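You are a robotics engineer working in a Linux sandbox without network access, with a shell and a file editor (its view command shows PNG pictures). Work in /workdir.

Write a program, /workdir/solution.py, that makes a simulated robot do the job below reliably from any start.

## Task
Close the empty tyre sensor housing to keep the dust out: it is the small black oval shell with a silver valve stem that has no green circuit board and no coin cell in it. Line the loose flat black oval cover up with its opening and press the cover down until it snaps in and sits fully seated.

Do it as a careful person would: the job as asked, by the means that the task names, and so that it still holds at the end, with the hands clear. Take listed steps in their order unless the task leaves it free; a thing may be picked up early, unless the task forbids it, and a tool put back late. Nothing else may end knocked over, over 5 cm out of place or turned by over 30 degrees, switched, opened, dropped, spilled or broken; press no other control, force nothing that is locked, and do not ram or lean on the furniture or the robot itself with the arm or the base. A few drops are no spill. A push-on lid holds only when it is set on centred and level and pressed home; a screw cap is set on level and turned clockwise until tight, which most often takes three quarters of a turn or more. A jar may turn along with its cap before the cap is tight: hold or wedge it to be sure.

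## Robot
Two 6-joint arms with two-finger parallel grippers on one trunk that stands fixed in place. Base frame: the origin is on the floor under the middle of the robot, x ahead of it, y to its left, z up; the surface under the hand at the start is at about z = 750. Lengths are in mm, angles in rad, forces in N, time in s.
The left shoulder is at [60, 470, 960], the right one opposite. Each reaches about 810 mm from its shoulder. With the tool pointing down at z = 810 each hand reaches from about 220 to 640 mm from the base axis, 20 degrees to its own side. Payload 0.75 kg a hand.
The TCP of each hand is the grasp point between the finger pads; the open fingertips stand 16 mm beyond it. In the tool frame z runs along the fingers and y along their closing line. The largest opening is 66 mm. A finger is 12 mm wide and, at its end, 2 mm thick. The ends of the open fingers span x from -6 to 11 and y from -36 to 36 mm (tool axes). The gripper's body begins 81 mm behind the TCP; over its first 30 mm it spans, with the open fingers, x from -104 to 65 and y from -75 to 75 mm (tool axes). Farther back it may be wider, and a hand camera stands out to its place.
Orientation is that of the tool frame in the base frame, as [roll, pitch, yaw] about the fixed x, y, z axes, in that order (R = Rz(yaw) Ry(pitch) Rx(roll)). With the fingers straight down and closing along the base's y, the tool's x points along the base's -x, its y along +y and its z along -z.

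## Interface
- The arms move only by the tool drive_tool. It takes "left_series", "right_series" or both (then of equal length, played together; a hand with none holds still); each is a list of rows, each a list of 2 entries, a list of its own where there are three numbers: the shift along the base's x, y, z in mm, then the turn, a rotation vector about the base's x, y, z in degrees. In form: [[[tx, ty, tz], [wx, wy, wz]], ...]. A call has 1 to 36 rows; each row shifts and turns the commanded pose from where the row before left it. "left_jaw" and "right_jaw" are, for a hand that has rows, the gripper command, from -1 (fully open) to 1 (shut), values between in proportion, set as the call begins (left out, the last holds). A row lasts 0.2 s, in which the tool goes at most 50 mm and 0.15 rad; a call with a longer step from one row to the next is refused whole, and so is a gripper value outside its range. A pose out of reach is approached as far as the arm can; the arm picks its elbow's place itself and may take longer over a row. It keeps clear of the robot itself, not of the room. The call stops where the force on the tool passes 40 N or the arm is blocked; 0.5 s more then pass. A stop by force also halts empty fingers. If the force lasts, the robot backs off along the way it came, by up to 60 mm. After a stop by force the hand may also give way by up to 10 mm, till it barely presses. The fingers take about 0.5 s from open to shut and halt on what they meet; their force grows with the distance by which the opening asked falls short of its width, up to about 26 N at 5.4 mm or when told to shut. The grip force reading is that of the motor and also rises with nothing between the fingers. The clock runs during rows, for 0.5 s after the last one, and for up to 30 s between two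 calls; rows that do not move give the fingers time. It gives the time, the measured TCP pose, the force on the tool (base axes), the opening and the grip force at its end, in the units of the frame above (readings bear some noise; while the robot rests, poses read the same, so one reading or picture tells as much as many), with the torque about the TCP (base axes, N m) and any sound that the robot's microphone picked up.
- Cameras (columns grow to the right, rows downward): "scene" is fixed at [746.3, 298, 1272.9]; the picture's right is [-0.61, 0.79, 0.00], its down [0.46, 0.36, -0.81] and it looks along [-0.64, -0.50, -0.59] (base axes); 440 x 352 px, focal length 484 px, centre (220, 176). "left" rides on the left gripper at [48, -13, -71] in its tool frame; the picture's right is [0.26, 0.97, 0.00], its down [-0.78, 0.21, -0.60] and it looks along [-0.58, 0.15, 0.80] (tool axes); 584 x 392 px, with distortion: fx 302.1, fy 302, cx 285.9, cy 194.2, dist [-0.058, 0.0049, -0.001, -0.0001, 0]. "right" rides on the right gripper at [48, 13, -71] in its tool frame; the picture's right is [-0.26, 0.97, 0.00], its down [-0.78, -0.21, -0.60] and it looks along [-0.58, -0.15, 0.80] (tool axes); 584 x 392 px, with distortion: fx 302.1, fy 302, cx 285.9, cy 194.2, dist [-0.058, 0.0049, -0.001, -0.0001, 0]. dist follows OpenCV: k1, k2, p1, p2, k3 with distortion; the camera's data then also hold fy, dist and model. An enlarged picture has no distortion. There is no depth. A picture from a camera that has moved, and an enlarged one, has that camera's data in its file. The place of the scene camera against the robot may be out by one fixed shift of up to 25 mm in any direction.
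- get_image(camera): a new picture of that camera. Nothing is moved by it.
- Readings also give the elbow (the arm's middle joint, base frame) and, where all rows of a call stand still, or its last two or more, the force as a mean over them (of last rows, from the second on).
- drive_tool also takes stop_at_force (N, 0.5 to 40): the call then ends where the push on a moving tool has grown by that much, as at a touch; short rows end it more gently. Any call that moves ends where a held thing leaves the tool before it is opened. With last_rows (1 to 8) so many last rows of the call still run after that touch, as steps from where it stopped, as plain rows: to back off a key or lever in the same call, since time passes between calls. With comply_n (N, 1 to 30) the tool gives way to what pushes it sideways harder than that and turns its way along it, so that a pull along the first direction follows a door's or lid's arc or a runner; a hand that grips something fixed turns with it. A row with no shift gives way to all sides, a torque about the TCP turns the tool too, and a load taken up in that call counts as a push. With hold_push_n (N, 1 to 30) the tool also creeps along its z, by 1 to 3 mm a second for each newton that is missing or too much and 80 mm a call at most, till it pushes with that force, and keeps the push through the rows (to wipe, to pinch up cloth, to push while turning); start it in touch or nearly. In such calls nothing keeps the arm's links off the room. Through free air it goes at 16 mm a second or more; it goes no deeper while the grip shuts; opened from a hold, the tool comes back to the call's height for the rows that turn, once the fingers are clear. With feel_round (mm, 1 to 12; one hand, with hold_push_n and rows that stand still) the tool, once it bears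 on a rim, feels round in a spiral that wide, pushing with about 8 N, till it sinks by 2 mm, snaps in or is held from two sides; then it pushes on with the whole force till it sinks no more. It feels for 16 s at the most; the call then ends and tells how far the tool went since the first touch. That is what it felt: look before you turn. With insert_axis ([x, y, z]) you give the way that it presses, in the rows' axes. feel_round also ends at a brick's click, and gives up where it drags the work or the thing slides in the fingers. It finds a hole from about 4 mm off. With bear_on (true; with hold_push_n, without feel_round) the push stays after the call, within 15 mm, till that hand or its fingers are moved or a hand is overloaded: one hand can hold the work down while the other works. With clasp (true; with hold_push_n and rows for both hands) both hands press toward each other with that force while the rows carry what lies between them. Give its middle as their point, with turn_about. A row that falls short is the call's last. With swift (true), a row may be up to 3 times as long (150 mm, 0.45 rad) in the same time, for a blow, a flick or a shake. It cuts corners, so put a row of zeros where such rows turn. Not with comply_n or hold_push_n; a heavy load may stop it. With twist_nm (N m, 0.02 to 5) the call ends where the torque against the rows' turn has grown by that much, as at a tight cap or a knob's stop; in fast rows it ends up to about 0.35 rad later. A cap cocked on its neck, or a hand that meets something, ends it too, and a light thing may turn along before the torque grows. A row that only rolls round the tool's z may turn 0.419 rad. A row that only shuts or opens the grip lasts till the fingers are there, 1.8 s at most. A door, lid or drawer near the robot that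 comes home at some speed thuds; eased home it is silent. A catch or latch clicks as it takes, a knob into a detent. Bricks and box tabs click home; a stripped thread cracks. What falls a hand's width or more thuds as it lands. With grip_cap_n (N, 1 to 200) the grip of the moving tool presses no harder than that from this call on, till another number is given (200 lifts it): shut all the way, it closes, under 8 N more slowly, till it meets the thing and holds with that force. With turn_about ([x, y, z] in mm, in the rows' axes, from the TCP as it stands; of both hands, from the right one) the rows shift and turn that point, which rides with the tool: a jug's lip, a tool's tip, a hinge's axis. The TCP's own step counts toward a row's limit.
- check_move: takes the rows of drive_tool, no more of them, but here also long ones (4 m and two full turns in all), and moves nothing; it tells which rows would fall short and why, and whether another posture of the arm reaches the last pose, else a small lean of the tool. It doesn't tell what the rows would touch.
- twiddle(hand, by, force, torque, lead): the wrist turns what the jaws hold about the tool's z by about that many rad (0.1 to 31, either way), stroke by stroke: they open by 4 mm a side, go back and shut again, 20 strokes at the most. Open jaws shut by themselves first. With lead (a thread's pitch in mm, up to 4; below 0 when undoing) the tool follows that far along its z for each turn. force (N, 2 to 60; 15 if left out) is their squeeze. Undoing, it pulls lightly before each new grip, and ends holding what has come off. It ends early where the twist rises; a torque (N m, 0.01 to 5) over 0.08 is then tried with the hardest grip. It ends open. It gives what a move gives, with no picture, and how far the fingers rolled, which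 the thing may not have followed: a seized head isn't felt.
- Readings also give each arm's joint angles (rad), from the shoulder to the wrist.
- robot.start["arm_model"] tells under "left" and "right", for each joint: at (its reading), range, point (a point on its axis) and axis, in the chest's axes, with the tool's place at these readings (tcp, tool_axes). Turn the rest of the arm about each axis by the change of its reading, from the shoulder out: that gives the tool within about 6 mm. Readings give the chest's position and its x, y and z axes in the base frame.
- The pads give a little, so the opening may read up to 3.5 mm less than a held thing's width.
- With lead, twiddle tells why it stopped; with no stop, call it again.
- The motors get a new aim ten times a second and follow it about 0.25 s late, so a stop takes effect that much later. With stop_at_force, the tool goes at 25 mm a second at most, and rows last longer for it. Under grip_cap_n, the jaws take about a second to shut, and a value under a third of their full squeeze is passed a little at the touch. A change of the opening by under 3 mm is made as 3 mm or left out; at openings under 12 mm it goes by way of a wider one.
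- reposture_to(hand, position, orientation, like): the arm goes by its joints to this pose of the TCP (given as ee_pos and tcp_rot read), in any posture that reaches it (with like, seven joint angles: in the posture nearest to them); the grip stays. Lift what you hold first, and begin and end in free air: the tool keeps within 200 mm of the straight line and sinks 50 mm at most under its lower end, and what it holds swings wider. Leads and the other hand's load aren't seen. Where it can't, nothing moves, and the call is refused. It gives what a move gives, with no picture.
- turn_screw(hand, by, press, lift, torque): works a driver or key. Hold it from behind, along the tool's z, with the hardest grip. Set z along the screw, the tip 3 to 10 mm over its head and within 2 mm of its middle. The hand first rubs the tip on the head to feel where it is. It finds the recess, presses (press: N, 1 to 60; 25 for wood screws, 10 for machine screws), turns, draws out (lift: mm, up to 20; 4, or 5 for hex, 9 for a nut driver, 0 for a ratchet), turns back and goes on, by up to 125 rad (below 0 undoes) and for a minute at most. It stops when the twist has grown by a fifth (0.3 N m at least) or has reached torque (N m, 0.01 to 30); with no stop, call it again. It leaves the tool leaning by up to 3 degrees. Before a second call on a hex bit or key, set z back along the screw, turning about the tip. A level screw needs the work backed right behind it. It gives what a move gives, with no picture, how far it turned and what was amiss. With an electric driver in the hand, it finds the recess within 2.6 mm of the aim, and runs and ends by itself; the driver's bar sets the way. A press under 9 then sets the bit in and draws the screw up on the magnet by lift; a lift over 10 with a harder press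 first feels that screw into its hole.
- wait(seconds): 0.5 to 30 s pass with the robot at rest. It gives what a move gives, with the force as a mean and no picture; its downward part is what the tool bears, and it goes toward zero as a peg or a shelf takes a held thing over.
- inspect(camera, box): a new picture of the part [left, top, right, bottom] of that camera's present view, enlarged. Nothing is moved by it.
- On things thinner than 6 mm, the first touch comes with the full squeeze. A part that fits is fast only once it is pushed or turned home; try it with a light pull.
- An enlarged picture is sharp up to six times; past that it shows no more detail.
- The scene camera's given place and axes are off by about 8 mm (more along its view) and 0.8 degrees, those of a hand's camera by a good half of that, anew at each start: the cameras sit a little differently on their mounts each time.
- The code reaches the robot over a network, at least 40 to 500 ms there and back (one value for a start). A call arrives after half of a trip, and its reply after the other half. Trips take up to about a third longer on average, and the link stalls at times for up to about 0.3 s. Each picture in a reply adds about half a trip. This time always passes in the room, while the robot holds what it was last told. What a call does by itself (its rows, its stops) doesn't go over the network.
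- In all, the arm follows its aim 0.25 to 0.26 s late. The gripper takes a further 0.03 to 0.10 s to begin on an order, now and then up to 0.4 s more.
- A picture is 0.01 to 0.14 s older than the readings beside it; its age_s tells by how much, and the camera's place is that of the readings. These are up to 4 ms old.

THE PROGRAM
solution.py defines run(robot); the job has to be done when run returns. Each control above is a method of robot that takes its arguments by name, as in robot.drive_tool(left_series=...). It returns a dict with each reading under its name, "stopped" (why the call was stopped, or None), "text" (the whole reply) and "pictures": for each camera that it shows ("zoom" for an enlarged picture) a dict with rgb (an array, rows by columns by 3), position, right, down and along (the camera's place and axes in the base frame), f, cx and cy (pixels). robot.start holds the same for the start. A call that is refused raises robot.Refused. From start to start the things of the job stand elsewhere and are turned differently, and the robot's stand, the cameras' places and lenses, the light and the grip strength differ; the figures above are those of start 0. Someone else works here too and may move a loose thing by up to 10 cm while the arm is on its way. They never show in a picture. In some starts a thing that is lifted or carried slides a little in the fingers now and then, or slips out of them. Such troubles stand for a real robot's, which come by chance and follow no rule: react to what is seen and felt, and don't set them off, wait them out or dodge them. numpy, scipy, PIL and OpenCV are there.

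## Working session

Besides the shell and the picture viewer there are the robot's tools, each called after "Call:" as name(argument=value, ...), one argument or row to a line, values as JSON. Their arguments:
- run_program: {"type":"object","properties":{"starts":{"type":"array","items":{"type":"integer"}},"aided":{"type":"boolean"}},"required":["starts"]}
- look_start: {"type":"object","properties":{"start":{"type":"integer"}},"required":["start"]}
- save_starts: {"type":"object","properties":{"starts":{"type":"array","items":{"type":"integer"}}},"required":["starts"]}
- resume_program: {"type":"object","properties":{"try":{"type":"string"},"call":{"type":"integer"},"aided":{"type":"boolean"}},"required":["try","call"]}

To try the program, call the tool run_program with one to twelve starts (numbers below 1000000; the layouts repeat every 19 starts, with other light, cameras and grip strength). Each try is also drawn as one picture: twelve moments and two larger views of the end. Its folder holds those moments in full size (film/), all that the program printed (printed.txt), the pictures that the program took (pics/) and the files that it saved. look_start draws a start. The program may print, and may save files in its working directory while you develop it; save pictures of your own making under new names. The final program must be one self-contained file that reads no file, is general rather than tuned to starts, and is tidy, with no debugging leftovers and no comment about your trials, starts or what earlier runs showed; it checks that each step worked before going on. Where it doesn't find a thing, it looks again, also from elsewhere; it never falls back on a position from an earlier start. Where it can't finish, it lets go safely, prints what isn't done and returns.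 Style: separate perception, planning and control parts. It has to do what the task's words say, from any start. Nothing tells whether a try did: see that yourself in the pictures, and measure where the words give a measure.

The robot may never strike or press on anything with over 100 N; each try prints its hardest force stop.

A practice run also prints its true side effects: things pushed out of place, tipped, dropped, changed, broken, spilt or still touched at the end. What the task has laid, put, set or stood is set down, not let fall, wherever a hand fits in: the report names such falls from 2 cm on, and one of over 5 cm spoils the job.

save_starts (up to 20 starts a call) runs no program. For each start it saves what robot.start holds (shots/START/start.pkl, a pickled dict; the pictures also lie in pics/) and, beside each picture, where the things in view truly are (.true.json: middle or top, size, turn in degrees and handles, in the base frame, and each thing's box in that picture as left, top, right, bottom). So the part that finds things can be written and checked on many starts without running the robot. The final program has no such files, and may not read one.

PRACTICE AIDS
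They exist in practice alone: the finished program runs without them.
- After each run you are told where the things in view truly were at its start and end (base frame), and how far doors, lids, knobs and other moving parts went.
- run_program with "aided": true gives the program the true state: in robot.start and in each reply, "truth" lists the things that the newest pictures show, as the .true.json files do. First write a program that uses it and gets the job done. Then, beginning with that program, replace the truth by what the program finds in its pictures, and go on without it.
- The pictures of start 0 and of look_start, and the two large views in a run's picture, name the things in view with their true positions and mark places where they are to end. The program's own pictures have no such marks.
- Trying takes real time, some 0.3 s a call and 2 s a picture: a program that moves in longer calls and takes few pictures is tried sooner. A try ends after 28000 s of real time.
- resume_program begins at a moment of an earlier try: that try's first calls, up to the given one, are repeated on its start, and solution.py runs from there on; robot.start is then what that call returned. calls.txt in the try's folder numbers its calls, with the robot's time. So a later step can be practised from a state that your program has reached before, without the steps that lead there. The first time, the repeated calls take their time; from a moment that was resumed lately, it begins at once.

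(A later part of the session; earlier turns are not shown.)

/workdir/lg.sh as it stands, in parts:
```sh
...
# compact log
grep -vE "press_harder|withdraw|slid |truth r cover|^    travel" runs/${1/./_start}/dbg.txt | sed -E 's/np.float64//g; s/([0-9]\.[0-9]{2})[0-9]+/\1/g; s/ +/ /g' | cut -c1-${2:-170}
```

Call:
run_program(
  starts=[100,101,102,103,104,105,106,107,108,109,110,111],
  aided=true,
)

```text
start 100: the program ran to its end; ended at 100 s after 75 calls; force stops 0; side effects: none; picture: runs/046_start100/film.png
truly, at the start (base frame, mm): empty sensor housing middle [326.0, 21.0, 763.0], turned 22.0 degrees; valve nut middle [324.0, 34.0, 764.0], turned to 0.0 degrees (shut 0.0, open 720.0); sensor cover middle [450.0, 100.0, 751.0], turned -90.0 degrees; spares box lid middle [670.0, 176.0, 898.0], turned to -0.0 degrees (shut 0.0, open 150.0); spares box middle [672.0, 184.0, 825.0], turned -21.0 degrees; old coin cell middle [650.0, -156.0, 753.0], turned -77.0 degrees; nail brush middle [540.0, 430.0, 767.0], turned -115.0 degrees; zip bag flap middle [676.0, -56.0, 752.0], turned to -0.0 degrees (shut 0.0, open 120.0); sensor board middle [656.0, -181.0, 753.0], turned -77.0 degrees; zip bag middle [687.0, -70.0, 753.0], turned -90.0 degrees; new coin cell middle [699.0, -85.0, 753.0], turned 28.0 degrees; zip bag flap middle [716.0, -157.0, 752.0], turned to -0.0 degrees (shut 0.0, open 120.0); new coin cell middle [734.0, -137.0, 755.0], turned -66.0 degrees; zip bag middle [725.0, -171.0, 753.0], turned -90.0 degrees; zip bag middle [749.0, -123.0, 755.0], turned -90.0 degrees; old coin cell middle [746.0, -13.0, 755.0], turned -83.0 degrees
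truly, at the end (base frame, mm): empty sensor housing middle [326.0, 21.0, 763.0], turned 22.0 degrees; lamp switch middle [333.0, 586.0, 786.0], slid to 12.0 (shut 0.0, open 12.0); nail brush middle [540.0, 430.0, 767.0], turned -115.0 degrees; valve nut middle [324.0, 34.0, 764.0], turned to 0.0 degrees (shut 0.0, open 720.0); bare sensor board middle [572.0, -547.0, 753.0], turned -95.0 degrees; sensor cover middle [333.0, 3.0, 761.0], turned 22.0 degrees; tester button middle [600.0, -593.0, 774.0], slid to -0.0 (shut 0.0, open 2.0)
truly, parts that move: valve nut turns from 0 (shut) to 720 (open) degrees: 0 at the start, 0 to 0 on the way, 0 at the end; spares box lid turns from 0 (shut) to 150 (open) degrees: -0 at the start, -0 to -0 on the way, -0 at the end; zip bag flap turns from 0 (shut) to 120 (open) degrees: -0 at the start, -0 to -0 on the way, -0 at the end; zip bag flap turns from 0 (shut) to 120 (open) degrees: -0 at the start, -0 to -0 on the way, -0 at the end; lamp switch slides from 0 (shut) to 12 (open) mm: 12 at the start, 12 to 12 on the way, 12 at the end; tester button slides from 0 (shut) to 2 (open) mm: -0 at the start, -0 to -0 on the way, -0 at the end; zip bag flap turns from 0 (shut) to 120 (open) degrees: -0 at the start, -0 to -0 on the way, -0 at the end; valve nut turns from 0 (shut) to 720 (open) degrees: 0 at the start, 0 to 0 on the way, 0 at the end

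start 101: the program ran to its end; ended at 391 s after 330 calls; force stops 0; side effects: housing empty was pushed out of place; picture: runs/046_start101/film.png
truly, at the start (base frame, mm): empty sensor housing middle [364.0, -33.0, 763.0], turned 93.0 degrees; spares box lid middle [620.0, 226.0, 898.0], turned to -0.0 degrees (shut 0.0, open 150.0); spares box middle [622.0, 234.0, 825.0], turned -21.0 degrees; sensor cover middle [400.0, 150.0, 751.0], turned -90.0 degrees; valve nut middle [351.0, -31.0, 764.0], turned to 0.0 degrees (shut 0.0, open 720.0); nail brush middle [490.0, 480.0, 767.0], turned -115.0 degrees; thread spool middle [664.0, 218.0, 774.0], turned -90.0 degrees; old coin cell middle [600.0, -106.0, 753.0], turned -77.0 degrees; sensor board middle [606.0, -131.0, 753.0], turned -77.0 degrees; sponge middle [565.0, 620.0, 766.0]; zip bag flap middle [626.0, -6.0, 752.0], turned to -0.0 degrees (shut 0.0, open 120.0); zip bag middle [637.0, -20.0, 753.0], turned -90.0 degrees; new coin cell middle [649.0, -35.0, 753.0], turned 28.0 degrees; zip bag flap middle [666.0, -107.0, 752.0], turned to -0.0 degrees (shut 0.0, open 120.0)
truly, at the end (base frame, mm): empty sensor housing middle [350.0, -116.0, 763.0], turned 66.0 degrees; nail brush middle [490.0, 480.0, 767.0], turned -115.0 degrees; valve nut middle [340.0, -108.0, 764.0], turned to 0.0 degrees (shut 0.0, open 720.0); bare sensor board middle [522.0, -497.0, 753.0], turned -95.0 degrees; sensor cover middle [391.0, -92.0, 760.0], turned -90.0 degrees; tester button middle [550.0, -543.0, 774.0], slid to -0.0 (shut 0.0, open 2.0); spares box lid middle [620.0, 226.0, 898.0], turned to -0.0 degrees (shut 0.0, open 150.0); spares box middle [622.0, 234.0, 825.0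], turned -21.0 degrees; cell tester middle [600.0, -535.0, 764.0], turned -90.0 degrees; sponge middle [565.0, 620.0, 766.0]
truly, parts that move: spares box lid turns from 0 (shut) to 150 (open) degrees: -0 at the start, -0 to -0 on the way, -0 at the end; valve nut turns from 0 (shut) to 720 (open) degrees: 0 at the start, 0 to 0 on the way, 0 at the end; zip bag flap turns from 0 (shut) to 120 (open) degrees: -0 at the start, -0 to -0 on the way, -0 at the end; zip bag flap turns from 0 (shut) to 120 (open) degrees: -0 at the start, -0 to -0 on the way, -0 at the end; lamp switch slides from 0 (shut) to 12 (open) mm: 12 at the start, 12 to 12 on the way, 12 at the end; tester button slides from 0 (shut) to 2 (open) mm: -0 at the start, -0 to -0 on the way, -0 at the end; valve nut turns from 0 (shut) to 720 (open) degrees: 0 at the start, 0 to 0 on the way, 0 at the end; zip bag flap turns from 0 (shut) to 120 (open) degrees: -0 at the start, -0 to -0 on the way, -0 at the end
Setback: the housing is not where it was.
Setback: the cover lies too near the housing.
Setback: the cover lies too near the housing.
Setback: the cover lies too near the housing.
Setback: the cover lies too near the housing.
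Setback: the cover lies too near the housing.
Setback: the cover lies too near the housing.
Setback: the cover lies too near the housing.
Setback: the cover lies too near the housing.
Setback: the cover lies too near the housing.
Setback: the cover lies too near the housing.
Setback: the cover lies too near the housing.
Not done: the cover has not snapped into the housing.

start 102: the program ran to its end; ended at 196 s after 152 calls; force stops 0; side effects: none; picture: runs/046_start102/film.png
truly, at the start (base frame, mm): empty sensor housing middle [482.0, -4.0, 763.0], turned 31.0 degrees; sensor cover middle [450.0, 100.0, 751.0], turned -90.0 degrees; valve nut middle [478.0, 9.0, 764.0], turned to 0.0 degrees (shut 0.0, open 720.0); spares box lid middle [670.0, 176.0, 898.0], turned to -0.0 degrees (shut 0.0, open 150.0); spares box middle [672.0, 184.0, 825.0], turned -21.0 degrees; old coin cell middle [650.0, -156.0, 753.0], turned -77.0 degrees; sensor board middle [656.0, -181.0, 753.0], turned -77.0 degrees; zip bag flap middle [676.0, -56.0, 752.0], turned to -0.0 degrees (shut 0.0, open 120.0); zip bag middle [687.0, -70.0, 753.0], turned -90.0 degrees; new coin cell middle [699.0, -85.0, 753.0], turned 28.0 degrees
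truly, at the end (base frame, mm): empty sensor housing middle [488.0, 8.0, 763.0], turned 32.0 degrees; nail brush middle [540.0, 430.0, 767.0], turned -115.0 degrees; bare sensor board middle [572.0, -547.0, 753.0], turned -95.0 degrees; tester button middle [600.0, -593.0, 774.0], slid to -0.0 (shut 0.0, open 2.0)
truly, parts that move: valve nut turns from 0 (shut) to 720 (open) degrees: 0 at the start, 0 to 0 on the way, 0 at the end; spares box lid turns from 0 (shut) to 150 (open) degrees: -0 at the start, -0 to -0 on the way, -0 at the end; zip bag flap turns from 0 (shut) to 120 (open) degrees: -0 at the start, -0 to -0 on the way, -0 at the end; lamp switch slides from 0 (shut) to 12 (open) mm: 12 at the start, 12 to 12 on the way, 12 at the end; tester button slides from 0 (shut) to 2 (open) mm: -0 at the start, -0 to -0 on the way, -0 at the end; zip bag flap turns from 0 (shut) to 120 (open) degrees: -0 at the start, -0 to -0 on the way, -0 at the end; zip bag flap turns from 0 (shut) to 120 (open) degrees: -0 at the start, -0 to -0 on the way, -0 at the end; zip bag flap turns from 0 (shut) to 120 (open) degrees: -0 at the start, -0 to -0 on the way, -0 at the end

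start 103: the program ran to its end; ended at 139 s after 126 calls; force stops 0; side effects: none; picture: runs/046_start103/film.png
truly, at the start (base frame, mm): empty sensor housing middle [342.0, -159.0, 763.0], turned 59.0 degrees; valve nut middle [332.0, -150.0, 764.0], turned to 0.0 degrees (shut 0.0, open 720.0); sensor cover middle [400.0, 50.0, 751.0], turned -90.0 degrees; spares box lid middle [620.0, 126.0, 898.0], turned to -0.0 degrees (shut 0.0, open 150.0); old coin cell middle [600.0, -206.0, 753.0], turned -77.0 degrees; sensor board middle [606.0, -231.0, 753.0], turned -77.0 degrees; zip bag flap middle [626.0, -106.0, 752.0], turned to -0.0 degrees (shut 0.0, open 120.0); zip bag middle [637.0, -120.0, 753.0], turned -90.0 degrees; spares box middle [622.0, 134.0, 825.0], turned -21.0 degrees; new coin cell middle [649.0, -135.0, 753.0], turned 28.0 degrees; zip bag flap middle [666.0, -207.0, 752.0], turned to -0.0 degrees (shut 0.0, open 120.0); new coin cell middle [684.0, -187.0, 755.0], turned -66.0 degrees; zip bag middle [675.0, -221.0, 753.0], turned -90.0 degrees; new coin cell middle [688.0, -234.0, 753.0], turned -132.0 degrees; zip bag middle [699.0, -173.0, 755.0], turned -90.0 degrees; nail brush middle [490.0, 380.0, 767.0], turned -115.0 degrees
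truly, at the end (base frame, mm): empty sensor housing middle [343.0, -159.0, 763.0], turned 59.0 degrees; nail brush middle [490.0, 380.0, 767.0], turned -115.0 degrees; sensor cover middle [359.0, -168.0, 761.0], turned -121.0 degrees; valve nut middle [333.0, -149.0, 764.0], turned to -0.0 degrees (shut 0.0, open 720.0); sponge middle [565.0, 520.0, 766.0]; marker pen middle [490.0, 630.0, 759.0], turned -15.0 degrees; bare sensor board middle [522.0, -597.0, 753.0], turned -95.0 degrees; sensor board middle [606.0, -231.0, 753.0], turned -77.0 degrees; old coin cell middle [600.0, -206.0, 753.0], turned -77.0 degrees
truly, parts that move: valve nut turns from 0 (shut) to 720 (open) degrees: 0 at the start, 0 to 0 on the way, -0 at the end; spares box lid turns from 0 (shut) to 150 (open) degrees: -0 at the start, -0 to -0 on the way, -0 at the end; zip bag flap turns from 0 (shut) to 120 (open) degrees: -0 at the start, -0 to -0 on the way, -0 at the end; zip bag flap turns from 0 (shut) to 120 (open) degrees: -0 at the start, -0 to -0 on the way, -0 at the end; zip bag flap turns from 0 (shut) to 120 (open) degrees: -0 at the start, -0 to -0 on the way, -0 at the end; lamp switch slides from 0 (shut) to 12 (open) mm: 12 at the start, 12 to 12 on the way, 12 at the end; zip bag flap turns from 0 (shut) to 120 (open) degrees: -0 at the start, -0 to -0 on the way, -0 at the end; valve nut turns from 0 (shut) to 720 (open) degrees: 0 at the start, 0 to 0 on the way, 0 at the end

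start 104: the program ran to its end; ended at 288 s after 214 calls; force stops 0; side effects: none; picture: runs/046_start104/film.png
truly, at the start (base frame, mm): empty sensor housing middle [376.0, -121.0, 763.0], turned -171.0 degrees; sensor cover middle [400.0, 150.0, 751.0], turned -90.0 degrees; valve nut middle [375.0, -134.0, 764.0], turned to 0.0 degrees (shut 0.0, open 720.0); spares box lid middle [620.0, 226.0, 898.0], turned to -0.0 degrees (shut 0.0, open 150.0); spares box middle [622.0, 235.0, 825.0], turned -21.0 degrees; thread spool middle [664.0, 218.0, 774.0], turned -90.0 degrees; old coin cell middle [600.0, -106.0, 753.0], turned -77.0 degrees; sensor board middle [606.0, -130.0, 753.0], turned -77.0 degrees; zip bag flap middle [626.0, -6.0, 752.0], turned to -0.0 degrees (shut 0.0, open 120.0); nail brush middle [490.0, 480.0, 767.0], turned -115.0 degrees; zip bag middle [637.0, -20.0, 753.0], turned -90.0 degrees; new coin cell middle [649.0, -34.0, 753.0], turned 28.0 degrees; zip bag flap middle [666.0, -107.0, 752.0], turned to -0.0 degrees (shut 0.0, open 120.0); old coin cell middle [696.0, 37.0, 755.0], turned -83.0 degrees; zip bag middle [675.0, -121.0, 753.0], turned -90.0 degrees; new coin cell middle [684.0, -87.0, 755.0], turned -65.0 degrees
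truly, at the end (base frame, mm): empty sensor housing middle [376.0, -121.0, 763.0], turned -171.0 degrees; nail brush middle [490.0, 480.0, 767.0], turned -115.0 degrees; valve nut middle [375.0, -134.0, 764.0], turned to 0.0 degrees (shut 0.0, open 720.0); bare sensor board middle [522.0, -497.0, 753.0], turned -95.0 degrees; sensor cover middle [373.0, -102.0, 761.0], turned -171.0 degrees; tester button middle [550.0, -543.0, 774.0], slid to -0.0 (shut 0.0, open 2.0); spares box lid middle [620.0, 226.0, 898.0], turned to -0.0 degrees (shut 0.0, open 150.0); new coin cell middle [511.0, -602.0, 753.0], turned -50.0 degrees; spares box middle [622.0, 235.0, 825.0], turned -21.0 degrees; cell tester middle [600.0, -535.0, 764.0], turned -90.0 degrees; sponge middle [565.0, 620.0, 766.0]; reader switch middle [559.0, -630.0, 777.0], slid to 0.0 (shut 0.0, open 12.0)
truly, parts that move: valve nut turns from 0 (shut) to 720 (open) degrees: 0 at the start, 0 to 0 on the way, 0 at the end; spares box lid turns from 0 (shut) to 150 (open) degrees: -0 at the start, -0 to -0 on the way, -0 at the end; zip bag flap turns from 0 (shut) to 120 (open) degrees: -0 at the start, -0 to -0 on the way, -0 at the end; zip bag flap turns from 0 (shut) to 120 (open) degrees: -0 at the start, -0 to -0 on the way, -0 at the end; lamp switch slides from 0 (shut) to 12 (open) mm: 12 at the start, 12 to 12 on the way, 12 at the end; tester button slides from 0 (shut) to 2 (open) mm: -0 at the start, -0 to -0 on the way, -0 at the end; reader switch slides from 0 (shut) to 12 (open) mm: 0 at the start, 0 to 0 on the way, 0 at the end; zip bag flap turns from 0 (shut) to 120 (open) degrees: -0 at the start, -0 to -0 on the way, -0 at the end
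Setback: the cover sits badly in the fingers.
Setback: the right arm stopped in row 9 (right hand): the held thing left the tool; the commanded pose is now the measured one.
Setback: the right arm stopped (right hand): the held thing left the tool; the commanded pose is now the measured one.
Setback: the fingers missed the cover.

start 105: the program ran to its end; ended at 127 s after 78 calls; force stops 0; side effects: none; picture: runs/046_start105/film.png
truly, at the start (base frame, mm): empty sensor housing middle [334.0, 29.0, 763.0], turned -104.0 degrees; spares box lid middle [620.0, 176.0, 898.0], turned to -0.0 degrees (shut 0.0, open 150.0); valve nut middle [345.0, 23.0, 764.0], turned to 0.0 degrees (shut 0.0, open 720.0); sensor cover middle [400.0, 100.0, 751.0], turned -90.0 degrees; spares box middle [622.0, 184.0, 825.0], turned -21.0 degrees; nail brush middle [490.0, 430.0, 767.0], turned -115.0 degrees; thread spool middle [664.0, 168.0, 774.0], turned -90.0 degrees; old coin cell middle [600.0, -156.0, 753.0], turned -77.0 degrees; lamp switch middle [283.0, 586.0, 786.0], slid to 12.0 (shut 0.0, open 12.0)
truly, at the end (base frame, mm): empty sensor housing middle [334.0, 28.0, 763.0], turned -104.0 degrees; nail brush middle [490.0, 430.0, 767.0], turned -115.0 degrees; bare sensor board middle [522.0, -547.0, 753.0], turned -95.0 degrees; sponge middle [565.0, 570.0, 766.0]; sensor cover middle [316.0, 33.0, 761.0], turned -104.0 degrees; spares box lid middle [620.0, 176.0, 898.0], turned to -0.0 degrees (shut 0.0, open 150.0); valve nut middle [346.0, 22.0, 764.0], turned to 0.0 degrees (shut 0.0, open 720.0); marker pen middle [490.0, 680.0, 759.0], turned -15.0 degrees; spares box middle [622.0, 184.0, 825.0], turned -21.0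 degrees
truly, parts that move: spares box lid turns from 0 (shut) to 150 (open) degrees: -0 at the start, -0 to -0 on the way, -0 at the end; valve nut turns from 0 (shut) to 720 (open) degrees: 0 at the start, 0 to 0 on the way, 0 at the end; lamp switch slides from 0 (shut) to 12 (open) mm: 12 at the start, 12 to 12 on the way, 12 at the end; tester button slides from 0 (shut) to 2 (open) mm: -0 at the start, -0 to -0 on the way, -0 at the end; valve nut turns from 0 (shut) to 720 (open) degrees: 0 at the start, 0 to 0 on the way, 0 at the end; zip bag flap turns from 0 (shut) to 120 (open) degrees: -0 at the start, -0 to -0 on the way, -0 at the end; valve nut turns from 0 (shut) to 720 (open) degrees: 0 at the start, 0 to 0 on the way, 0 at the end; valve nut turns from 0 (shut) to 720 (open) degrees: 0 at the start, 0 to 0 on the way, 0 at the end

start 106: the program ran to its end; ended at 285 s after 183 calls; force stops 0; side effects: none; picture: runs/046_start106/film.png
truly, at the start (base frame, mm): empty sensor housing middle [523.0, -104.0, 763.0], turned 123.0 degrees; sensor cover middle [400.0, 100.0, 751.0], turned -90.0 degrees; spares box lid middle [620.0, 176.0, 898.0], turned to -0.0 degrees (shut 0.0, open 150.0); spares box middle [622.0, 184.0, 825.0], turned -21.0 degrees; valve nut middle [510.0, -108.0, 764.0], turned to 0.0 degrees (shut 0.0, open 720.0); nail brush middle [490.0, 430.0, 767.0], turned -115.0 degrees; old coin cell middle [600.0, -156.0, 753.0], turned -77.0 degrees; sensor board middle [606.0, -181.0, 753.0], turned -77.0 degrees; zip bag flap middle [626.0, -56.0, 752.0], turned to -0.0 degrees (shut 0.0, open 120.0); zip bag middle [637.0, -70.0, 753.0], turned -90.0 degrees; old coin cell middle [696.0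, -13.0, 755.0], turned -83.0 degrees; new coin cell middle [649.0, -85.0, 753.0], turned 28.0 degrees; open tyre sensor middle [716.0, -24.0, 763.0], turned -83.0 degrees; sensor board middle [699.0, -38.0, 755.0], turned -83.0 degrees; zip bag flap middle [666.0, -157.0, 752.0], turned to -0.0 degrees (shut 0.0, open 120.0)
truly, at the end (base frame, mm): empty sensor housing middle [530.0, -97.0, 763.0], turned 125.0 degrees; bare sensor board middle [522.0, -547.0, 753.0], turned -95.0 degrees; tester button middle [550.0, -593.0, 774.0], slid to -0.0 (shut 0.0, open 2.0); sponge middle [565.0, 570.0, 766.0]; spares box lid middle [620.0, 176.0, 898.0], turned to -0.0 degrees (shut 0.0, open 150.0); new coin cell middle [511.0, -652.0, 753.0], turned -50.0 degrees; valve nut middle [518.0, -102.0, 764.0], turned to -0.0 degrees (shut 0.0, open 720.0); marker pen middle [490.0, 680.0, 759.0], turned -15.0 degrees; spares box middle [622.0, 184.0, 825.0], turned -21.0 degrees
truly, parts that move: spares box lid turns from 0 (shut) to 150 (open) degrees: -0 at the start, -0 to -0 on the way, -0 at the end; valve nut turns from 0 (shut) to 720 (open) degrees: 0 at the start, 0 to 0 on the way, -0 at the end; zip bag flap turns from 0 (shut) to 120 (open) degrees: -0 at the start, -0 to -0 on the way, -0 at the end; zip bag flap turns from 0 (shut) to 120 (open) degrees: -0 at the start, -0 to -0 on the way, -0 at the end; lamp switch slides from 0 (shut) to 12 (open) mm: 12 at the start, 12 to 12 on the way, 12 at the end; tester button slides from 0 (shut) to 2 (open) mm: -0 at the start, -0 to -0 on the way, -0 at the end; zip bag flap turns from 0 (shut) to 120 (open) degrees: -0 at the start, -0 to -0 on the way, -0 at the end; zip bag flap turns from 0 (shut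) to 120 (open) degrees: -0 at the start, -0 to -0 on the way, -0 at the end
Setback: the fingers missed the cover.

start 107: the program ran to its end; ended at 211 s after 148 calls; force stops 0; side effects: none; picture: runs/046_start107/film.png
truly, at the start (base frame, mm): empty sensor housing middle [462.0, 0.0, 763.0], turned -20.0 degrees; sensor cover middle [450.0, 100.0, 751.0], turned -90.0 degrees; spares box lid middle [670.0, 176.0, 898.0], turned to -0.0 degrees (shut 0.0, open 150.0); nail brush middle [540.0, 430.0, 767.0], turned -115.0 degrees; spares box middle [672.0, 185.0, 825.0], turned -21.0 degrees; valve nut middle [469.0, 11.0, 764.0], turned to 0.0 degrees (shut 0.0, open 720.0); old coin cell middle [650.0, -156.0, 753.0], turned -77.0 degrees; sponge middle [615.0, 570.0, 766.0]; sensor board middle [656.0, -180.0, 753.0], turned -77.0 degrees; zip bag flap middle [676.0, -56.0, 752.0], turned to -0.0 degrees (shut 0.0, open 120.0); zip bag middle [687.0, -70.0, 753.0], turned -90.0 degrees; new coin cell middle [699.0, -84.0, 753.0], turned 28.0 degrees
truly, at the end (base frame, mm): empty sensor housing middle [466.0, 7.0, 763.0], turned -20.0 degrees; nail brush middle [540.0, 430.0, 767.0], turned -115.0 degrees; bare sensor board middle [572.0, -547.0, 753.0], turned -95.0 degrees; tester button middle [600.0, -593.0, 774.0], slid to -0.0 (shut 0.0, open 2.0)
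truly, parts that move: spares box lid turns from 0 (shut) to 150 (open) degrees: -0 at the start, -0 to -0 on the way, -0 at the end; valve nut turns from 0 (shut) to 720 (open) degrees: 0 at the start, 0 to 0 on the way, 0 at the end; zip bag flap turns from 0 (shut) to 120 (open) degrees: -0 at the start, -0 to -0 on the way, -0 at the end; lamp switch slides from 0 (shut) to 12 (open) mm: 12 at the start, 12 to 12 on the way, 12 at the end; tester button slides from 0 (shut) to 2 (open) mm: -0 at the start, -0 to -0 on the way, -0 at the end; zip bag flap turns from 0 (shut) to 120 (open) degrees: -0 at the start, -0 to -0 on the way, -0 at the end; zip bag flap turns from 0 (shut) to 120 (open) degrees: -0 at the start, -0 to -0 on the way, -0 at the end; zip bag flap turns from 0 (shut) to 120 (open) degrees: -0 at the start, -0 to -0 on the way, -0 at the end

start 108: the program ran to its end; ended at 192 s after 139 calls; force stops 0; side effects: none; picture: runs/046_start108/film.png
truly, at the start (base frame, mm): empty sensor housing middle [458.0, 34.0, 763.0], turned 42.0 degrees; sensor cover middle [400.0, 150.0, 751.0], turned -90.0 degrees; spares box lid middle [620.0, 226.0, 898.0], turned to -0.0 degrees (shut 0.0, open 150.0); valve nut middle [452.0, 46.0, 764.0], turned to 0.0 degrees (shut 0.0, open 720.0); nail brush middle [490.0, 480.0, 767.0], turned -115.0 degrees; spares box middle [622.0, 234.0, 825.0], turned -21.0 degrees; old coin cell middle [600.0, -106.0, 753.0], turned -77.0 degrees; sensor board middle [606.0, -131.0, 753.0], turned -77.0 degrees; zip bag flap middle [626.0, -6.0, 752.0], turned to -0.0 degrees (shut 0.0, open 120.0); zip bag middle [637.0, -20.0, 753.0], turned -90.0 degrees; new coin cell middle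 [649.0, -35.0, 753.0], turned 28.0 degrees; zip bag flap middle [666.0, -107.0, 752.0], turned to -0.0 degrees (shut 0.0, open 120.0); new coin cell middle [684.0, -87.0, 755.0], turned -66.0 degrees; zip bag middle [675.0, -121.0, 753.0], turned -90.0 degrees; zip bag middle [699.0, -73.0, 755.0], turned -90.0 degrees; new coin cell middle [688.0, -134.0, 753.0], turned -132.0 degrees
truly, at the end (base frame, mm): empty sensor housing middle [466.0, 45.0, 763.0], turned 42.0 degrees; nail brush middle [490.0, 480.0, 767.0], turned -115.0 degrees; bare sensor board middle [522.0, -497.0, 753.0], turned -95.0 degrees; tester button middle [550.0, -543.0, 774.0], slid to -0.0 (shut 0.0, open 2.0); new coin cell middle [511.0, -602.0, 753.0], turned -50.0 degrees; spares box lid middle [620.0, 226.0, 898.0], turned to -0.0 degrees (shut 0.0, open 150.0); spares box middle [622.0, 234.0, 825.0], turned -21.0 degrees; cell tester middle [600.0, -535.0, 764.0], turned -90.0 degrees; reader switch middle [559.0, -630.0, 777.0], slid to 0.0 (shut 0.0, open 12.0); valve nut middle [460.0, 57.0, 764.0], turned to 0.0 degrees (shut 0.0, open 720.0); sponge middle [565.0, 620.0, 766.0]
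truly, parts that move: spares box lid turns from 0 (shut) to 150 (open) degrees: -0 at the start, -0 to -0 on the way, -0 at the end; valve nut turns from 0 (shut) to 720 (open) degrees: 0 at the start, 0 to 0 on the way, 0 at the end; zip bag flap turns from 0 (shut) to 120 (open) degrees: -0 at the start, -0 to -0 on the way, -0 at the end; zip bag flap turns from 0 (shut) to 120 (open) degrees: -0 at the start, -0 to -0 on the way, -0 at the end; lamp switch slides from 0 (shut) to 12 (open) mm: 12 at the start, 12 to 12 on the way, 12 at the end; tester button slides from 0 (shut) to 2 (open) mm: -0 at the start, -0 to -0 on the way, -0 at the end; reader switch slides from 0 (shut) to 12 (open) mm: 0 at the start, 0 to 0 on the way, 0 at the end; valve nut turns from 0 (shut) to 720 (open) degrees: 0 at the start, 0 to 0 on the way, 0 at the end

start 109: the program ran to its end; ended at 269 s after 173 calls; force stops 0; side effects: none; picture: runs/046_start109/film.png
truly, at the start (base frame, mm): empty sensor housing middle [423.0, -122.0, 763.0], turned -167.0 degrees; valve nut middle [423.0, -135.0, 764.0], turned to 0.0 degrees (shut 0.0, open 720.0); spares box lid middle [620.0, 176.0, 898.0], turned to -0.0 degrees (shut 0.0, open 150.0); sensor cover middle [400.0, 100.0, 751.0], turned -90.0 degrees; spares box middle [622.0, 184.0, 825.0], turned -21.0 degrees; old coin cell middle [600.0, -156.0, 753.0], turned -77.0 degrees; sensor board middle [606.0, -181.0, 753.0], turned -77.0 degrees; nail brush middle [490.0, 430.0, 767.0], turned -115.0 degrees; zip bag flap middle [626.0, -56.0, 752.0], turned to -0.0 degrees (shut 0.0, open 120.0); thread spool middle [664.0, 168.0, 774.0], turned -90.0 degrees; zip bag middle [637.0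, -70.0, 753.0], turned -90.0 degrees; new coin cell middle [649.0, -85.0, 753.0], turned 28.0 degrees; zip bag flap middle [666.0, -157.0, 752.0], turned to -0.0 degrees (shut 0.0, open 120.0); zip bag middle [675.0, -171.0, 753.0], turned -90.0 degrees; new coin cell middle [684.0, -137.0, 755.0], turned -66.0 degrees; new coin cell middle [688.0, -184.0, 753.0], turned -132.0 degrees
truly, at the end (base frame, mm): empty sensor housing middle [424.0, -121.0, 763.0], turned -167.0 degrees; nail brush middle [490.0, 430.0, 767.0], turned -115.0 degrees; valve nut middle [423.0, -135.0, 764.0], turned to 0.0 degrees (shut 0.0, open 720.0); sensor cover middle [419.0, -103.0, 761.0], turned -167.0 degrees; bare sensor board middle [522.0, -547.0, 753.0], turned -95.0 degrees; tester button middle [550.0, -593.0, 774.0], slid to -0.0 (shut 0.0, open 2.0); sponge middle [565.0, 570.0, 766.0]; spares box lid middle [620.0, 176.0, 898.0], turned to -0.0 degrees (shut 0.0, open 150.0); spares box middle [622.0, 184.0, 825.0], turned -21.0 degrees
truly, parts that move: valve nut turns from 0 (shut) to 720 (open) degrees: 0 at the start, 0 to 0 on the way, 0 at the end; spares box lid turns from 0 (shut) to 150 (open) degrees: -0 at the start, -0 to -0 on the way, -0 at the end; zip bag flap turns from 0 (shut) to 120 (open) degrees: -0 at the start, -0 to -0 on the way, -0 at the end; zip bag flap turns from 0 (shut) to 120 (open) degrees: -0 at the start, -0 to -0 on the way, -0 at the end; zip bag flap turns from 0 (shut) to 120 (open) degrees: -0 at the start, -0 to -0 on the way, -0 at the end; lamp switch slides from 0 (shut) to 12 (open) mm: 12 at the start, 12 to 12 on the way, 12 at the end; tester button slides from 0 (shut) to 2 (open) mm: -0 at the start, -0 to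 -0 on the way, -0 at the end; zip bag flap turns from 0 (shut) to 120 (open) degrees: -0 at the start, -0 to -0 on the way, -0 at the end
Setback: the right arm stopped in row 4 (right hand): the held thing left the tool; the commanded pose is now the measured one.
Setback: the right arm stopped in row 1 (right hand): the held thing left the tool; the commanded pose is now the measured one.
Setback: the right arm stopped in row 4 (right hand): the held thing left the tool; the commanded pose is now the measured one.

start 110: the program ran to its end; ended at 138 s after 118 calls; force stops 0; side effects: none; picture: runs/046_start110/film.png
truly, at the start (base frame, mm): empty sensor housing middle [512.0, -93.0, 763.0], turned -15.0 degrees; sensor cover middle [400.0, 100.0, 751.0], turned -90.0 degrees; spares box lid middle [620.0, 176.0, 898.0], turned to -0.0 degrees (shut 0.0, open 150.0); valve nut middle [518.0, -81.0, 764.0], turned to 0.0 degrees (shut 0.0, open 720.0); spares box middle [622.0, 184.0, 825.0], turned -21.0 degrees; old coin cell middle [600.0, -156.0, 753.0], turned -77.0 degrees; sensor board middle [606.0, -181.0, 753.0], turned -77.0 degrees; thread spool middle [664.0, 168.0, 774.0], turned -90.0 degrees; nail brush middle [490.0, 430.0, 767.0], turned -115.0 degrees; zip bag middle [637.0, -70.0, 753.0], turned -90.0 degrees; new coin cell middle [649.0, -85.0, 753.0], turned 28.0 degrees; zip bag flap middle [666.0, -157.0, 752.0], turned to -0.0 degrees (shut 0.0, open 120.0); zip bag middle [675.0, -171.0, 753.0], turned -90.0 degrees; new coin cell middle [684.0, -137.0, 755.0], turned -66.0 degrees; new coin cell middle [688.0, -184.0, 753.0], turned -132.0 degrees; zip bag middle [699.0, -123.0, 755.0], turned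 -90.0 degrees
truly, at the end (base frame, mm): empty sensor housing middle [514.0, -92.0, 763.0], turned -15.0 degrees; bare sensor board middle [522.0, -547.0, 753.0], turned -95.0 degrees; tester button middle [550.0, -593.0, 774.0], slid to -0.0 (shut 0.0, open 2.0); sponge middle [565.0, 570.0, 766.0]; sensor cover middle [509.0, -110.0, 761.0], turned 165.0 degrees; spares box lid middle [620.0, 176.0, 898.0], turned to -0.0 degrees (shut 0.0, open 150.0); marker pen middle [490.0, 680.0, 759.0], turned -15.0 degrees; spares box middle [622.0, 184.0, 825.0], turned -21.0 degrees
truly, parts that move: spares box lid turns from 0 (shut) to 150 (open) degrees: -0 at the start, -0 to -0 on the way, -0 at the end; valve nut turns from 0 (shut) to 720 (open) degrees: 0 at the start, 0 to 0 on the way, 0 at the end; zip bag flap turns from 0 (shut) to 120 (open) degrees: -0 at the start, -0 to -0 on the way, -0 at the end; zip bag flap turns from 0 (shut) to 120 (open) degrees: -0 at the start, -0 to -0 on the way, -0 at the end; zip bag flap turns from 0 (shut) to 120 (open) degrees: -0 at the start, -0 to -0 on the way, -0 at the end; lamp switch slides from 0 (shut) to 12 (open) mm: 12 at the start, 12 to 12 on the way, 12 at the end; tester button slides from 0 (shut) to 2 (open) mm: -0 at the start, -0 to -0 on the way, -0 at the end; valve nut turns from 0 (shut) to 720 (open) degrees: 0 at the start, 0 to 0 on the way, 0 at the end

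start 111: the program ran to its end; ended at 225 s after 157 calls; force stops 0; side effects: none; picture: runs/046_start111/film.png
truly, at the start (base frame, mm): empty sensor housing middle [370.0, -152.0, 763.0], turned -121.0 degrees; valve nut middle [380.0, -161.0, 764.0], turned to 0.0 degrees (shut 0.0, open 720.0); sensor cover middle [400.0, 50.0, 751.0], turned -90.0 degrees; spares box lid middle [620.0, 126.0, 898.0], turned to -0.0 degrees (shut 0.0, open 150.0); old coin cell middle [600.0, -206.0, 753.0], turned -77.0 degrees; sensor board middle [606.0, -230.0, 753.0], turned -77.0 degrees; spares box middle [622.0, 135.0, 825.0], turned -21.0 degrees; zip bag flap middle [626.0, -106.0, 752.0], turned to -0.0 degrees (shut 0.0, open 120.0); zip bag flap middle [666.0, -207.0, 752.0], turned to -0.0 degrees (shut 0.0, open 120.0); zip bag middle [637.0, -120.0, 753.0], turned -90.0 degrees; new coin cell middle [649.0, -134.0, 753.0], turned 28.0 degrees; zip bag middle [675.0, -221.0, 753.0], turned -90.0 degrees; new coin cell middle [688.0, -234.0, 753.0], turned -132.0 degrees; new coin cell middle [684.0, -187.0, 755.0], turned -65.0 degrees; zip bag middle [699.0, -173.0, 755.0], turned -90.0 degrees; zip bag flap middle [710.0, -161.0, 755.0], turned to -0.0 degrees (shut 0.0, open 120.0)
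truly, at the end (base frame, mm): empty sensor housing middle [370.0, -151.0, 763.0], turned -121.0 degrees; lamp switch middle [283.0, 536.0, 786.0], slid to 12.0 (shut 0.0, open 12.0); valve nut middle [380.0, -161.0, 764.0], turned to 0.0 degrees (shut 0.0, open 720.0); sensor cover middle [354.0, -141.0, 761.0], turned -122.0 degrees; sponge middle [565.0, 520.0, 766.0]; marker pen middle [490.0, 630.0, 759.0], turned -15.0 degrees; bare sensor board middle [522.0, -597.0, 753.0], turned -95.0 degrees; sensor board middle [606.0, -230.0, 753.0], turned -77.0 degrees
truly, parts that move: valve nut turns from 0 (shut) to 720 (open) degrees: 0 at the start, 0 to 0 on the way, 0 at the end; spares box lid turns from 0 (shut) to 150 (open) degrees: -0 at the start, -0 to -0 on the way, -0 at the end; zip bag flap turns from 0 (shut) to 120 (open) degrees: -0 at the start, -0 to -0 on the way, -0 at the end; zip bag flap turns from 0 (shut) to 120 (open) degrees: -0 at the start, -0 to -0 on the way, -0 at the end; zip bag flap turns from 0 (shut) to 120 (open) degrees: -0 at the start, -0 to -0 on the way, -0 at the end; lamp switch slides from 0 (shut) to 12 (open) mm: 12 at the start, 12 to 12 on the way, 12 at the end; valve nut turns from 0 (shut) to 720 (open) degrees: 0 at the start, 0 to 0 on the way, 0 at the end; valve nut turns from 0 (shut) to 720 (open) degrees: 0 at the start, 0 to 0 on the way, 0 at the end
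Setback: the cover sits badly in the fingers.
```

```bash
cd /workdir && grep -vE "press_harder|withdraw|slid " runs/046_start101/dbg.txt | sed -E 's/np.float64//g; s/([0-9]\.[0-9]{2})[0-9]+/\1/g; s/ +/ /g' | cut -c1-170 | head -90
```

```text
 truth housing [364.0, -33.0, 763.0] 93.0 0 [750.0, 776.0]
 truth r cover [400.0, 150.0, 751.0] -90.0 0 [750.0, 753.0]
 travel l [250. 380. 950.] 180 err [ 0.7 -0.7 3.9 -0.5 -1. -0.2]
 travel r [ 250. -380. 950.] 180 err [-0.3 0.9 4. 0.3 -1.1 -0. ]
 travel l [250. 110. 980.] 180 err [ 2. -0.2 -2.1 0.4 0.1 0. ]
[1] c9 l scan<survey<persis hous 6/87 rel [-112.61 -38.61 -208.72 3.24 -0.52 -93.19] abs [364.1 149.8 769.2] 86.9 [2.5 1.4]
[1] c9 l scan<survey<persis cove 0.93 rel [-125.32 -31.49 -234.43 4.8 0.62 -89.9 ] abs [376.8 142.9 743.4] 90.2 [2.8 3.1]
[2] c10 l scan<survey<persis hous 13/87 rel [-310.04 -180.19 -233.38 -0.42 -0.06 72.6 ] abs [561.4 291.7 745.1] -107.4 [-0.6 0.5]
[3] c11 l scan<survey<persis hous 61/67 rel [-111.65 149.98 -219.92 -1.52 -4.76 93.92] abs [363.3 -38.7 756.8] -85.9 [-4.1 -1.5]
 travel l [393. 195. 861.] 90 err [-4.1 1.9 -3.4 0.5 0.6 0.1]
[4] c13 l overlook<draw_near cove 1.0 rel [ -53.08 -5.31 -103.89 1.27 3.55 1.78] abs [392.9 145. 753.5] 92.0 [1.9 3. ]
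 travel l [396. 169. 796.] 92 err [ 2.3 -1.1 0.9 -0.3 -0.4 0.1]
[5] c15 l pick_up<fetch<pers cove 0.99 rel [-15.77 0.31 -44.11 -0.02 -1.07 0.22] abs [398.5 152. 753. ] 92.3 [-0.4 -0.7]
 travel l [398. 170. 773.] 92 err [-0.3 -0.2 -0.2 0. 0.2 -0.1]
[6] c17 l pick_up<fetch<pers cove 1.0 rel [-17.8 -1.26 -19.58 -0.44 -0.45 0.48] abs [399.2 152.3 753.3] 92.6 [-0.2 -0.5]
 travel l [398. 171. 763.] 93 err [ 0.5 0.1 -0.5 -0. -0.3 -0. ]
 settle 19 [-0.35 -0.11 -1.54 -0.08 0.25 0.01]
[7] c20 l pick_up<fetch<pers cove 0.99 rel [-18.01 0.29 -9.69 0.26 -0.23 0.13] abs [399.3 152.8 753.2] 92.7 [ 0. -0.3]
 travel l [399. 171. 760.] 93 err [-0.3 0.4 1.1 -0.2 -0.2 -0. ]
 touch moved [ 0.02 -0.12 -10.51 -0.05 -0.06 -0. ] z 750.47 [1.81, -0.51, 8.0]
[8] c23 l pick_up<fetch<pers cove 0.99 rel [-18.29 -0.81 2.37 0.47 -0.36 0.22] abs [400. 152.9 753. ] 92.8 [-0.1 0. ]
 grip 0 -> 28.1 [-3.77 -0.76 -0.28]
 grip 0 -> 26.9 [ 0.2 -0.13 -0.01]
 truth r cover [396.0, 148.0, 793.0] -89.0 1 [791.0, 795.0]
[9] c30 l measure_hold<pick_ cove 0.95 rel [-19.78 -0.1 1.96 0.5 0.49 1.24] abs [395.4 149.8 794.1] 93.6 [0.9 0.8]
 travel l [335. 40. 792.] 92 err [ 1.2 0.2 -0.6 0.1 -0. -0.1]
 travel l [335. 40. 792.] 89 err [-1. 0.8 -0.5 0.1 0.4 0.3]
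 travel l [335. 40. 765.] 89 err [-0.2 -0.8 -1.3 0.3 0.4 0.1]
 travel l [335. 39. 760.] 89 err [-0.2 -0. 0.5 -0. -0.1 -0. ]
 touch moved [ 1.19 -0.88 -10.43 -0.29 -0.28 -0.13] z 750.44 [0.99, -0.69, 7.59]
 grip 40 -> 39.7 [ 2.08 -0.07 0.38]
 truth housing [362.0, -41.0, 763.0] 91.0 0 [750.0, 776.0]
 truth housing [350.0, -116.0, 763.0] 66.0 0 [750.0, 776.0]
 travel l [338. 38. 860.] 89 err [ 1.4 -1.1 -3.5 0.1 -0.2 -0.1]
 travel l [250. 380. 950.] 180 err [ 0. -0.5 3.6 -0.7 -1.5 -0.3]
 travel r [382. -76. 860.] -86 err [ 1. -0.8 -2.2 0.1 0.4 -0.4]
 truth r cover [336.0, 16.0, 751.0] -93.0 0 [750.0, 753.0]
[10] c43 r overlook<draw_near hous 8/87 rel [ -52.56 -36.08 -117.19 2.76 7.26 -14.42] abs [342.6 -27. 740.8] -100.7 [1.4 7.5]
SETBACK the housing is not where it was
 travel r [382. -76. 860.] -86 err [ 1.1 -2.1 -3.8 -0.3 0.4 0.2]
[11] c47 r clear_housing<pers cove mark rel [-72.54 -40.15 -93.74 -18.32 -0.38 177.8 ] abs [337. -9.6 762.3] 93.0 [-0. 12.]
[11] c47 r clear_housing<pers hous 2/76 rel [-31.85 -23.22 -88.61 0.21 -0.12 12.66] abs [356.9 -48.9 767.4] -73.1 [-0.2 -0.3]
 travel r [337. -10. 847.] -87 err [ 0.8 -1.1 1. 0. -0.3 0.5]
[12] c49 r clear_housing<pers cove mark rel [-10.47 1.45 -92.05 -18.47 0.96 175.59] abs [339. -0.1 756.3] 90.0 [ 0. 12.]
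 grip_place -18.5 [0. 0. 2.5 0. 0. 0. ] -1.50
 travel r [339. 18. 816.] -90 err [ 0.4 -0. -1.1 -0.1 0.1 -0. ]
[13] c51 r take_off<clear_hou cove mark rel [ 16.96 0.92 -58.47 -21.01 1.79 175.87] abs [341.3 3. 756.3] 87.0 [-0. 12.]
 travel r [342. 22. 788.] -93 err [-1.6 -0.9 -1.1 -0.5 0.1 -0.2]
[14] c53 r take_off<clear_hou cove mark rel [ 16.05 1.76 -37.13 3.48 -2.1 -176.71] abs [342.5 6. 749.5] 90.0 [0. 0.]
 travel r [342. 24. 764.] -90 err [-0.2 1.3 0. 0.2 0. -0.4]
 settle 57 [ 0.22 -0.8 -0.11 -0.09 0.1 0.24]
 travel r [342. 25. 760.] -90 err [-0.4 -1.6 0.3 -0.1 -0.1 -0. ]
 touch moved [-1.12 -0.15 -9.99 -0.17 0.11 0.12] z 749.94 [-2.7, -6.18, 8.34]
 touch moved [ 0. 0. 0. -0. 0. 0.06] z 749.94 [-3.13, -7.24, 9.11]
 grip 0 -> 27.5 [-1.49 1.75 -0.41]
 grip 0 -> 26.9 [-0.1 0.2 0. ]
 travel r [340. -81. 792.] -90 err [-0.4 1.6 -2.1 -0.1 0.3 0.1]
 travel r [395. -81. 792.] -90 err [ 3.4 -0.3 2.7 0.3 -0.4 0.1]
 travel r [395. -81. 764.] -90 err [-0.1 -0.5 1.1 0. 0.1 -0. ]
 travel r [395. -81. 763.] -90 err [-0.6 -0.5 -1.2 -0.2 0.2 0.1]
 touch moved [ 1.11 1.5 -3.93 0.34 -0.41 -0.06] z 757.48 [-1.27, -1.42, 7.51]
 grip 40 -> 39.9 [-1.21 -1.53 -5.16]
 travel r [394. -81. 792.] -90 err [ 0.1 0.4 -2.4 -0.1 -0.1 -0.2]
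 travel r [394. -81. 860.] -90 err [-1.3 -1.4 -1.5 0. 0. 0. ]
 travel r [ 250. -110. 980.] 180 err [-0.9 -0.5 3.1 0.2 0.1 0. ]
 truth r cover [391.0, -92.0, 760.0] -90.0 18 [748.0, 772.0]
[16] c80 r scan<survey<persis hous 75/87 rel [-122.96 27.89 -225.28 1.94 -2.11 68.91] abs [ 371.6 -137.6 757.5] -111.1 [ 0.2 -2.5]
[17] no cover [0.56, 0.47]
[18] no cover [0.0, 0.0]
[19] no cover [0.0, 0.0]
[20] no cover [0.0]
 travel r [ 250. -380. 950.] 180 err [ 1. 2.5 6. 0.3 -1.4 0.1]
 travel l [250. 110. 980.] 180 err [ 1.1 -0.1 1.8 -0.1 -0. 0.2]
[22] no cover [0.45, 0.46]
[23] no cover [0.54, 0.47]
[24] no cover [0.39, 0.26]
[25] no cover [0.14, 0.12]
[26] no cover [0.54]
 travel l [360. 120. 980.] 180 err [-0.9 -1.4 -1.5 0.3 0.2 0.4]
[28] c95 l scan<survey<persis cove 0.94 rel [ -14.49 221.98 -207.29 22.92 -0.05 -90.1 ] abs [ 374.2 -102.2 769.9] 91.2 [14.9 14.1]
SETBACK the cover lies too near the housing
 travel l [250. 380. 950.] 180 err [-1.3 2.5 1.6 -0.4 -0.8 -0.2]
 travel r [ 358. -170. 857.] -111 err [ 2.4 -2.3 -3.4 0.2 -0.1 -0.2]
[29] no resting cover
 travel r [ 250. -110. 980.] 180 err [ 0.6 -1. -2.7 -0.7 0.3 0.1]
[31] c103 r scan<survey<persis hous 71/87 rel [-122.05 25.53 -221.11 1.58 -1.74 68.64] abs [ 371.6 -138.9 755.9] -111.3 [ 0.3 -2.9]
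[32] no cover [0.62, 0.31]
[33] no cover [0.0, 0.0]
[34] no cover [0.0, 0.0]
[35] no cover [0.21, 0.23]
```

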